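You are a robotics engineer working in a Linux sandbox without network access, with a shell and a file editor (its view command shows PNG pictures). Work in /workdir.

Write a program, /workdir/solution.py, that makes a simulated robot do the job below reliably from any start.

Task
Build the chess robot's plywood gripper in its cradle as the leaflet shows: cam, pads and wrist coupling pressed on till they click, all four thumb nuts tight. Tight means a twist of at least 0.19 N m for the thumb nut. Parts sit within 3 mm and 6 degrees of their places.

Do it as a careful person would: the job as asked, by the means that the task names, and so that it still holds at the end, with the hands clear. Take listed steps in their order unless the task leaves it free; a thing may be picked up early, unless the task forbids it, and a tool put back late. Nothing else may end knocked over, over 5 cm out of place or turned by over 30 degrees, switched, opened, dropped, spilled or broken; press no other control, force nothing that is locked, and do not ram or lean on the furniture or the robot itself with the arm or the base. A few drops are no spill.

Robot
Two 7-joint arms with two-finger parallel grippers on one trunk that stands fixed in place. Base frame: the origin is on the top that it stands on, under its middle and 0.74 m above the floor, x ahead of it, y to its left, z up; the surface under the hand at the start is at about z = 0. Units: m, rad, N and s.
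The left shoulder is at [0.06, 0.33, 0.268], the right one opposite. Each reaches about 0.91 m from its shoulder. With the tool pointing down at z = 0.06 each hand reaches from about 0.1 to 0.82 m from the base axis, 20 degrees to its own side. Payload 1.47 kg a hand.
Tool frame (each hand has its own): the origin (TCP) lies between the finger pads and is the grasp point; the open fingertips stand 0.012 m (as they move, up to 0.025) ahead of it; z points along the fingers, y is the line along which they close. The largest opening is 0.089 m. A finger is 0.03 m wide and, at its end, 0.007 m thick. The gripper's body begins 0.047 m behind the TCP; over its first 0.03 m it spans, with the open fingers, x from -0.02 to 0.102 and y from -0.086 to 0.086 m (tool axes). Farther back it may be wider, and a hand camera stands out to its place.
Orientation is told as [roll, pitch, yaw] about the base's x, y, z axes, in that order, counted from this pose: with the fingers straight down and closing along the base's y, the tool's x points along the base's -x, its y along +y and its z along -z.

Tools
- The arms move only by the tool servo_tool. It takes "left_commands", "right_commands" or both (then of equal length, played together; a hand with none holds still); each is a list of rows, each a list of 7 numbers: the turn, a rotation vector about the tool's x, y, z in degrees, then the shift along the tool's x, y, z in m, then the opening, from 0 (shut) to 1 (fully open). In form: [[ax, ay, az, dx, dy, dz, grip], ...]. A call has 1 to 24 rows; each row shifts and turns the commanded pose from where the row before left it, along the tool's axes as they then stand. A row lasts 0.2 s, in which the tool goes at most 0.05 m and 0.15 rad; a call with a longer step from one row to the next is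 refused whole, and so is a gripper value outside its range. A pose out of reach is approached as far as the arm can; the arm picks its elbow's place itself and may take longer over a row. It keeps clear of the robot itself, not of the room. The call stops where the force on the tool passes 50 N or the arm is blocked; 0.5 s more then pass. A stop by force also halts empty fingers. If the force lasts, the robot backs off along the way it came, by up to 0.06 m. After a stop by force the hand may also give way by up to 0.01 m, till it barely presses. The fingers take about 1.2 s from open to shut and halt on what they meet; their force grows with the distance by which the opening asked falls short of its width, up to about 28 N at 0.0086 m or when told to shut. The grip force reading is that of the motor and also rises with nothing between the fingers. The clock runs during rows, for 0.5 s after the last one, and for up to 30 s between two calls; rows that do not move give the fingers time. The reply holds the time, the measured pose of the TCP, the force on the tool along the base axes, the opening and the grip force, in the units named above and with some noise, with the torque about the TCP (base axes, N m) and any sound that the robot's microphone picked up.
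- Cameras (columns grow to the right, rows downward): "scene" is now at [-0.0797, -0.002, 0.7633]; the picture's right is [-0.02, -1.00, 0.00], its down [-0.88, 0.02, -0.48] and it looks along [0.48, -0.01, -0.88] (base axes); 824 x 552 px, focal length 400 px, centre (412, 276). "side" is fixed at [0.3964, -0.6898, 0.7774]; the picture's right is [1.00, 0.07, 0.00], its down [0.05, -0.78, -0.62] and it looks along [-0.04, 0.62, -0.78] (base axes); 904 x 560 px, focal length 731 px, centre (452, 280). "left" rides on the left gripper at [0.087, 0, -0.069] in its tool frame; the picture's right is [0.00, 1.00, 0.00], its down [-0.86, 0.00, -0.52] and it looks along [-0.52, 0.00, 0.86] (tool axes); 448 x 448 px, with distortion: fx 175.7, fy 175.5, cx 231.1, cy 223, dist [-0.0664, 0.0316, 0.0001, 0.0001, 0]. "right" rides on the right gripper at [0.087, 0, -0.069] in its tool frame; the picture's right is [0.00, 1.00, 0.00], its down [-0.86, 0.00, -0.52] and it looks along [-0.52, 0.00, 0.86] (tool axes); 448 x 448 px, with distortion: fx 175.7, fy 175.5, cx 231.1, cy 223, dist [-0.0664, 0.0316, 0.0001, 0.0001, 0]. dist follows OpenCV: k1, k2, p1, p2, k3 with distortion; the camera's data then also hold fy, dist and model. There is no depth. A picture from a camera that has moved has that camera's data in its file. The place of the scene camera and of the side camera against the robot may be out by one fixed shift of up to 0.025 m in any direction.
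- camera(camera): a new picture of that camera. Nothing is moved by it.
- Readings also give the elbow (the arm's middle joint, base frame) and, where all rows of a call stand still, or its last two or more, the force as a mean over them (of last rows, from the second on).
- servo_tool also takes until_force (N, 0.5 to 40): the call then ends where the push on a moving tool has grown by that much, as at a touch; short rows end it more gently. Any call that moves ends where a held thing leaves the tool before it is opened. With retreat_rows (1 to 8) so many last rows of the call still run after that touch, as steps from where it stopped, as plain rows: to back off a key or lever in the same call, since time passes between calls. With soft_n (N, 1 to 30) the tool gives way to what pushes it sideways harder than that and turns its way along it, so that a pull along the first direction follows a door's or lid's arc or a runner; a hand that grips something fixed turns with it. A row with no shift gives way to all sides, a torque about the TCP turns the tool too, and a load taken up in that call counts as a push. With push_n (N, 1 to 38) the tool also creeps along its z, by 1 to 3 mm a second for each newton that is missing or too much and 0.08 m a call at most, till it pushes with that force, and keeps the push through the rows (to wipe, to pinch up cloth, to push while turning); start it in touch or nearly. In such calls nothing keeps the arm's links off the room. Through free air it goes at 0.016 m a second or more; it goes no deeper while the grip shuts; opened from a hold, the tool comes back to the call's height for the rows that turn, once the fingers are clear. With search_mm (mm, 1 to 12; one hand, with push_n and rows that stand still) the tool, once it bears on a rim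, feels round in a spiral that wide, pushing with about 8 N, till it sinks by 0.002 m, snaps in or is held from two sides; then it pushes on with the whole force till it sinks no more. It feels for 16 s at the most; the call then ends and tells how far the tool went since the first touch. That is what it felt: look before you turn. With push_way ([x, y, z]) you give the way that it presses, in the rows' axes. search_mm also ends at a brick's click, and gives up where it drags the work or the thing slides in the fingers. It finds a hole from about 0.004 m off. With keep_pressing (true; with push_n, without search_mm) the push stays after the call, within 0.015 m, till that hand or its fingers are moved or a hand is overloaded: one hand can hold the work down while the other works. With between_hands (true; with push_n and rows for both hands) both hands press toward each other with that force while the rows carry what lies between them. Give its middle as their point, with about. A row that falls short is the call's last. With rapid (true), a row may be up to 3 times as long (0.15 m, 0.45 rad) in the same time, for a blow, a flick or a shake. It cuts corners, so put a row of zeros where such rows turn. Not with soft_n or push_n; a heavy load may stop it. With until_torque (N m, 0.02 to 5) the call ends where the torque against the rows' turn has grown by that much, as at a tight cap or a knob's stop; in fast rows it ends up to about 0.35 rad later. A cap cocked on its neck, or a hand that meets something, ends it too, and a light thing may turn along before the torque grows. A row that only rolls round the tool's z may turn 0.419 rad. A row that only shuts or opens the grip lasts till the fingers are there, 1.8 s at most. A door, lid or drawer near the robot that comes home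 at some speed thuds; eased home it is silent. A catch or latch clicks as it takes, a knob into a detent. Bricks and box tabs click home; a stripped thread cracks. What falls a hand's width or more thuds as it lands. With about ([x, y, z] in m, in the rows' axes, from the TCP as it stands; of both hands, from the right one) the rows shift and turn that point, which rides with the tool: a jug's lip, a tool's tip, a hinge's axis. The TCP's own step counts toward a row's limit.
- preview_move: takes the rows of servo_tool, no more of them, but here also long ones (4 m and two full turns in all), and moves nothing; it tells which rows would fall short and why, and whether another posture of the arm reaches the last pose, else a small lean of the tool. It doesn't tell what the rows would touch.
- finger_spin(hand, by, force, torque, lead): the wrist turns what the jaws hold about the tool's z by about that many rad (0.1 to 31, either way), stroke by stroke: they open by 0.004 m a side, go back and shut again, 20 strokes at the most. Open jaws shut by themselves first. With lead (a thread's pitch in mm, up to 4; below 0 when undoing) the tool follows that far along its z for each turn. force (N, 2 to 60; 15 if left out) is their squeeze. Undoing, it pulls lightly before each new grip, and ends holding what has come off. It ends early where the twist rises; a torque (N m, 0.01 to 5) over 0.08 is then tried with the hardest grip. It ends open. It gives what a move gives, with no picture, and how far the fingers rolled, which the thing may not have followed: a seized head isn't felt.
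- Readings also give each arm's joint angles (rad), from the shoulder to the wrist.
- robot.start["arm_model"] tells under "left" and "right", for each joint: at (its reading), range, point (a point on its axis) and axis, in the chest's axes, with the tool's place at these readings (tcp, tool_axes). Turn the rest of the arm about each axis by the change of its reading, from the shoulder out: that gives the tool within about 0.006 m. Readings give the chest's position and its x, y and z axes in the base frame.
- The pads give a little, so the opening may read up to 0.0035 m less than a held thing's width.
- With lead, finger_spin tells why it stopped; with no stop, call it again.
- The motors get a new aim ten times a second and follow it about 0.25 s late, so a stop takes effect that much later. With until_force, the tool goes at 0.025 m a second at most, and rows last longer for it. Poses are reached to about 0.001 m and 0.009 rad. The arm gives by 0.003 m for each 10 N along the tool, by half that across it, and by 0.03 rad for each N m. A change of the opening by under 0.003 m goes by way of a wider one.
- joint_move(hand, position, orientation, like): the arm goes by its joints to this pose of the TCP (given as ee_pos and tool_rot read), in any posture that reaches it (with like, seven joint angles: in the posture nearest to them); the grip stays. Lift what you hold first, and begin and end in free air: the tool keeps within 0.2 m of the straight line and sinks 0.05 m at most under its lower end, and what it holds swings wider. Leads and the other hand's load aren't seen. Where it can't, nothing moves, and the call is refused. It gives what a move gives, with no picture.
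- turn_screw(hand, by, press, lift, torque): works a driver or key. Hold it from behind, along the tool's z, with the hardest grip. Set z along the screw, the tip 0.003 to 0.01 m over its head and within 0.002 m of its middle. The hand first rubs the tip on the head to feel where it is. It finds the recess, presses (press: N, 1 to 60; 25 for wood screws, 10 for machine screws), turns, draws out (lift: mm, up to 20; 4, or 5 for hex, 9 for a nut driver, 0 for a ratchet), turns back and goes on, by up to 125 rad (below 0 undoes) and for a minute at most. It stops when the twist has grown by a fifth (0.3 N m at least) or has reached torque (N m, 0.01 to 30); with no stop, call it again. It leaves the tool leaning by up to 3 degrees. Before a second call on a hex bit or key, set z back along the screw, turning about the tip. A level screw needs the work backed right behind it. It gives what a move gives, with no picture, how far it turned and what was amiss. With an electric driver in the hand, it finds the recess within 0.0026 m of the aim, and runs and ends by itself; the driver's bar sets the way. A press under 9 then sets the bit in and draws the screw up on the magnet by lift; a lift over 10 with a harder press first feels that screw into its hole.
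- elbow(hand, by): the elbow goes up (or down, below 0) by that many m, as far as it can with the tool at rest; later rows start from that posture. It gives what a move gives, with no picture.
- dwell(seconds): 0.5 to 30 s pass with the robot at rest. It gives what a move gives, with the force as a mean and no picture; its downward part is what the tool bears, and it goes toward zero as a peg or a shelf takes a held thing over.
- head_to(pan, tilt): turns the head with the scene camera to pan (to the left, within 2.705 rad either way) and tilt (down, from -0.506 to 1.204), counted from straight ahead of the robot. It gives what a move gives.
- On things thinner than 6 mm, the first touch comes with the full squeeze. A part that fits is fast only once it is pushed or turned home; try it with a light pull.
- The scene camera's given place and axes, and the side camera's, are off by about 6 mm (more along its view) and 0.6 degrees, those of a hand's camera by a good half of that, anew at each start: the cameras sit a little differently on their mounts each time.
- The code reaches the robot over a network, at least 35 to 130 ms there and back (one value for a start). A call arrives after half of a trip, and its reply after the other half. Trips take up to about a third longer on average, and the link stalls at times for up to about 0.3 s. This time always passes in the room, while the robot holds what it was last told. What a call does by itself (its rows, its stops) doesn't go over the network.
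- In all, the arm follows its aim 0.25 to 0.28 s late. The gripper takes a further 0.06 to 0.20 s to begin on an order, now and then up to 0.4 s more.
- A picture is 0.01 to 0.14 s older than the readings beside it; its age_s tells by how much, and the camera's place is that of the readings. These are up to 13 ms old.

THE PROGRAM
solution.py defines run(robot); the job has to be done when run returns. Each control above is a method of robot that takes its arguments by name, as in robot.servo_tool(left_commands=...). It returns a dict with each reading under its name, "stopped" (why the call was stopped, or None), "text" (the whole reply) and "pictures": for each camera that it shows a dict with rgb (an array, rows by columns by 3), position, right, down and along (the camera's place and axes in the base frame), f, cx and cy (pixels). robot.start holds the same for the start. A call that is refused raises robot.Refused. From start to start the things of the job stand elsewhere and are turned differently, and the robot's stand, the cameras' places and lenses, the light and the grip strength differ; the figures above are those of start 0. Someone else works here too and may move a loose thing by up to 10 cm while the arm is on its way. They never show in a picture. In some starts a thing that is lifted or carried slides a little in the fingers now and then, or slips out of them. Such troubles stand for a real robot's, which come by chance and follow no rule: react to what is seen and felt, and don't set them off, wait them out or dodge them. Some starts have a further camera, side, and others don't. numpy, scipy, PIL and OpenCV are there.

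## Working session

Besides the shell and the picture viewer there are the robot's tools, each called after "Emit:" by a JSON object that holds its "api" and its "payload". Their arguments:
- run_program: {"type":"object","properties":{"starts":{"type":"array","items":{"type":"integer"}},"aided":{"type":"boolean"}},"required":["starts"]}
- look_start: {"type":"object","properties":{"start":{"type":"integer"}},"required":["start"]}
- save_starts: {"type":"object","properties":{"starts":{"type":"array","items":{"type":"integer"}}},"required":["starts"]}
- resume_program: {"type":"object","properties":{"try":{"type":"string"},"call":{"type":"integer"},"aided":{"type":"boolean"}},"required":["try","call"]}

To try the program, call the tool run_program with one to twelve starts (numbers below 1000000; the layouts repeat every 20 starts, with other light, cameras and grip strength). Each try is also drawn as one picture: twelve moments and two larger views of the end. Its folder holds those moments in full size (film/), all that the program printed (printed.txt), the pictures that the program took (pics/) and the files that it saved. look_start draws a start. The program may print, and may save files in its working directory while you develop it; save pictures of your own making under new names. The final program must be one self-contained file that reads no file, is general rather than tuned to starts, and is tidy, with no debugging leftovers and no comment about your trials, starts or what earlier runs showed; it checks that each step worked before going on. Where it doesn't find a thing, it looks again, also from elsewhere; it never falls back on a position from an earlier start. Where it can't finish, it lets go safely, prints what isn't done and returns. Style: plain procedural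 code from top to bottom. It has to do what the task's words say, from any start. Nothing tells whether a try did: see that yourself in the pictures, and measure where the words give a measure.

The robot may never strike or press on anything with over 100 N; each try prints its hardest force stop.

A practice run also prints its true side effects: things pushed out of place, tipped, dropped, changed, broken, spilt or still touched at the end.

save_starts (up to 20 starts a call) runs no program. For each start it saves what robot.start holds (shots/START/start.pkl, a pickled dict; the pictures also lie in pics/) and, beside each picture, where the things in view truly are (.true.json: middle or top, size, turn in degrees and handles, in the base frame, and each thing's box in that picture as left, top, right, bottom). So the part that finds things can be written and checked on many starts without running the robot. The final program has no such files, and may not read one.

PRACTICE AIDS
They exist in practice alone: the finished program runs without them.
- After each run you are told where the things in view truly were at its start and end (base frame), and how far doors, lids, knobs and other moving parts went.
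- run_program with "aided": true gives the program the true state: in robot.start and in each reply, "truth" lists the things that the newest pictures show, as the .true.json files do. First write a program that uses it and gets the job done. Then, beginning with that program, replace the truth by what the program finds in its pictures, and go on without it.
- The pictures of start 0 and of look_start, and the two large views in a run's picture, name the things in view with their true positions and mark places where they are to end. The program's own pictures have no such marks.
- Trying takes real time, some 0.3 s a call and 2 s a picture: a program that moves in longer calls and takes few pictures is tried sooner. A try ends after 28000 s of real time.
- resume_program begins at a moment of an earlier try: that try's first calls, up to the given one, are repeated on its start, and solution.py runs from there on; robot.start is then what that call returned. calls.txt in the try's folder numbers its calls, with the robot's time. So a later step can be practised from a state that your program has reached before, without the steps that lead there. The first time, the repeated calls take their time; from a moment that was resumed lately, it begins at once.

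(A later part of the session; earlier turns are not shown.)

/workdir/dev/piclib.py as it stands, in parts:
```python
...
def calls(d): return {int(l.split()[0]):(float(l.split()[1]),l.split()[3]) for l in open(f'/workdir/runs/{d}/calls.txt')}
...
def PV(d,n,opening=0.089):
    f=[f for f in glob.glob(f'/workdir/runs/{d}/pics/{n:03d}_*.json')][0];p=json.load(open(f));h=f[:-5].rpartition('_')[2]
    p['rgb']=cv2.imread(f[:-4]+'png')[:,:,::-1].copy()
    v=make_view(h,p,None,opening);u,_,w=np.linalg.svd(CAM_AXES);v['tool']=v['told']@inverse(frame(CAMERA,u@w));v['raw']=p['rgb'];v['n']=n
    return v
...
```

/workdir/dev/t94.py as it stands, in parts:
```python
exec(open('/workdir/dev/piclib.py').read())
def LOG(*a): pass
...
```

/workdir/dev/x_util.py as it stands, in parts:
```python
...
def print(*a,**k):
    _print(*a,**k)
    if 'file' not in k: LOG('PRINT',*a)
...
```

View /tmp/m.png

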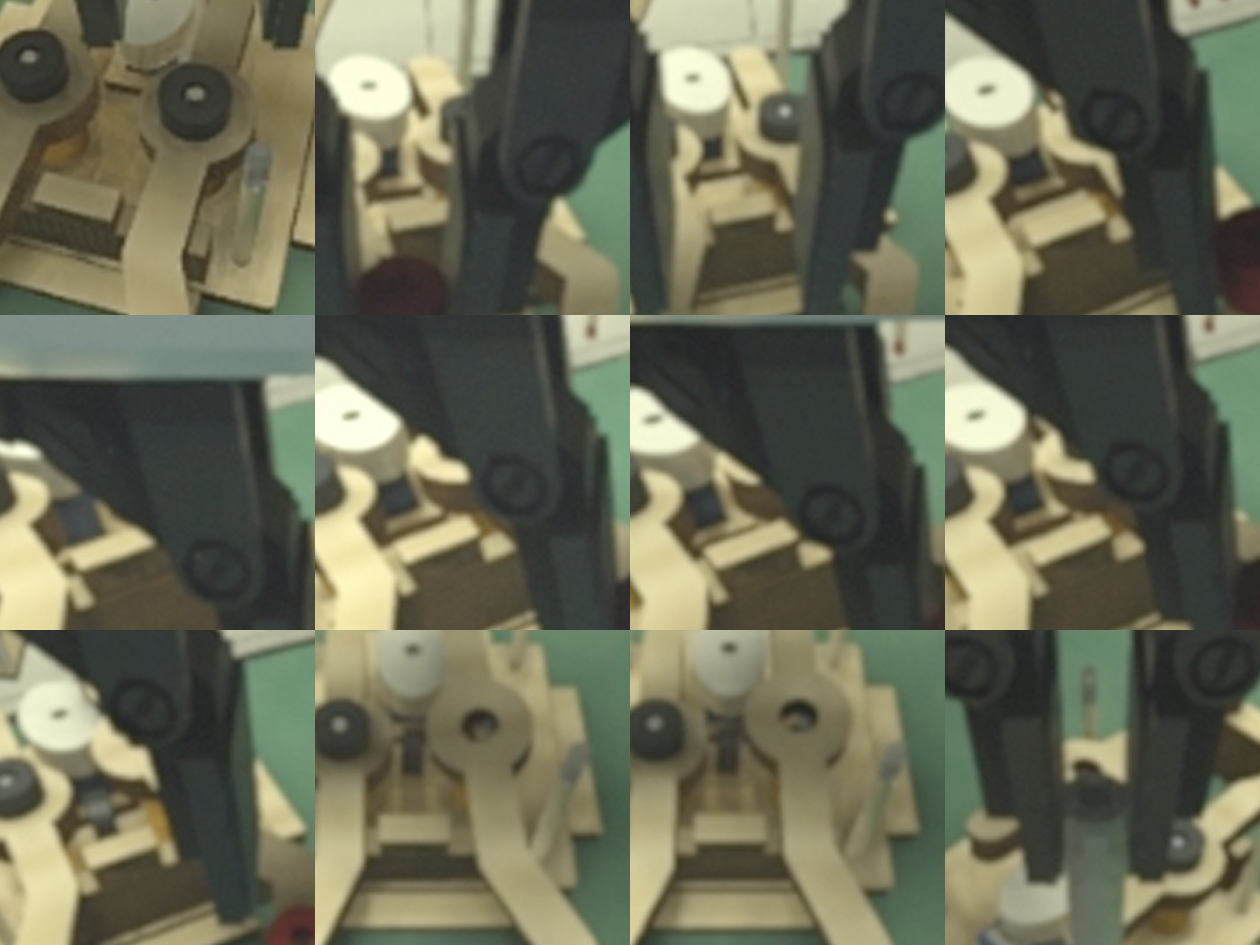

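```bash
cd /workdir/dev; cat > t100.py <<'E'
exec(open('/workdir/dev/piclib.py').read())
d=sys.argv[1];ims=[]
for a in sys.argv[2:]:
    v=PV(d,int(a));im=v['raw'][20:330,70:380];im=cv2.resize(im,None,fx=1.5,fy=1.5,interpolation=cv2.INTER_CUBIC).copy()
    cv2.putText(im,a,(5,20),0,0.7,(255,255,0),2);ims.append(im)
while len(ims)%3: ims.append(ims[0]*0)
cv2.imwrite('/tmp/m.png',np.vstack([np.hstack(ims[i:i+3]) for i in range(0,len(ims),3)])[:,:,::-1])
E
python t100.py 039_start215 534 542 594 603 605 613 615 626 631; sed -n 541,580p ../runs/039_start215/calls.txt | cut -c1-220
```

```text
541 829.2 s joint_move
542 830.8 s servo_tool
543 831.1 s camera
544 832.6 s joint_move
545 834.4 s servo_tool
546 835.5 s servo_tool
547 848.3 s servo_tool
548 849.5 s servo_tool
549 850.7 s servo_tool
550 851.9 s servo_tool
551 852.2 s camera
552 853.6 s servo_tool
553 853.9 s camera
554 855.2 s joint_move
555 857.2 s servo_tool
556 858.1 s servo_tool
557 864.8 s servo_tool
558 865.9 s servo_tool
559 867.1 s servo_tool
560 868.3 s servo_tool
561 868.6 s camera
562 870.0 s servo_tool
563 870.3 s camera
564 871.9 s joint_move
565 874.0 s servo_tool
566 875.2 s servo_tool
567 888.0 s servo_tool
568 889.2 s servo_tool
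569 890.3 s servo_tool
570 891.5 s servo_tool
571 893.1 s servo_tool
572 894.1 s servo_tool
573 894.4 s camera
574 896.2 s servo_tool
575 898.0 s servo_tool
576 899.4 s joint_move
577 900.5 s servo_tool
578 900.9 s camera
579 904.3 s servo_tool
580 906.7 s servo_tool
```

View /tmp/m.png

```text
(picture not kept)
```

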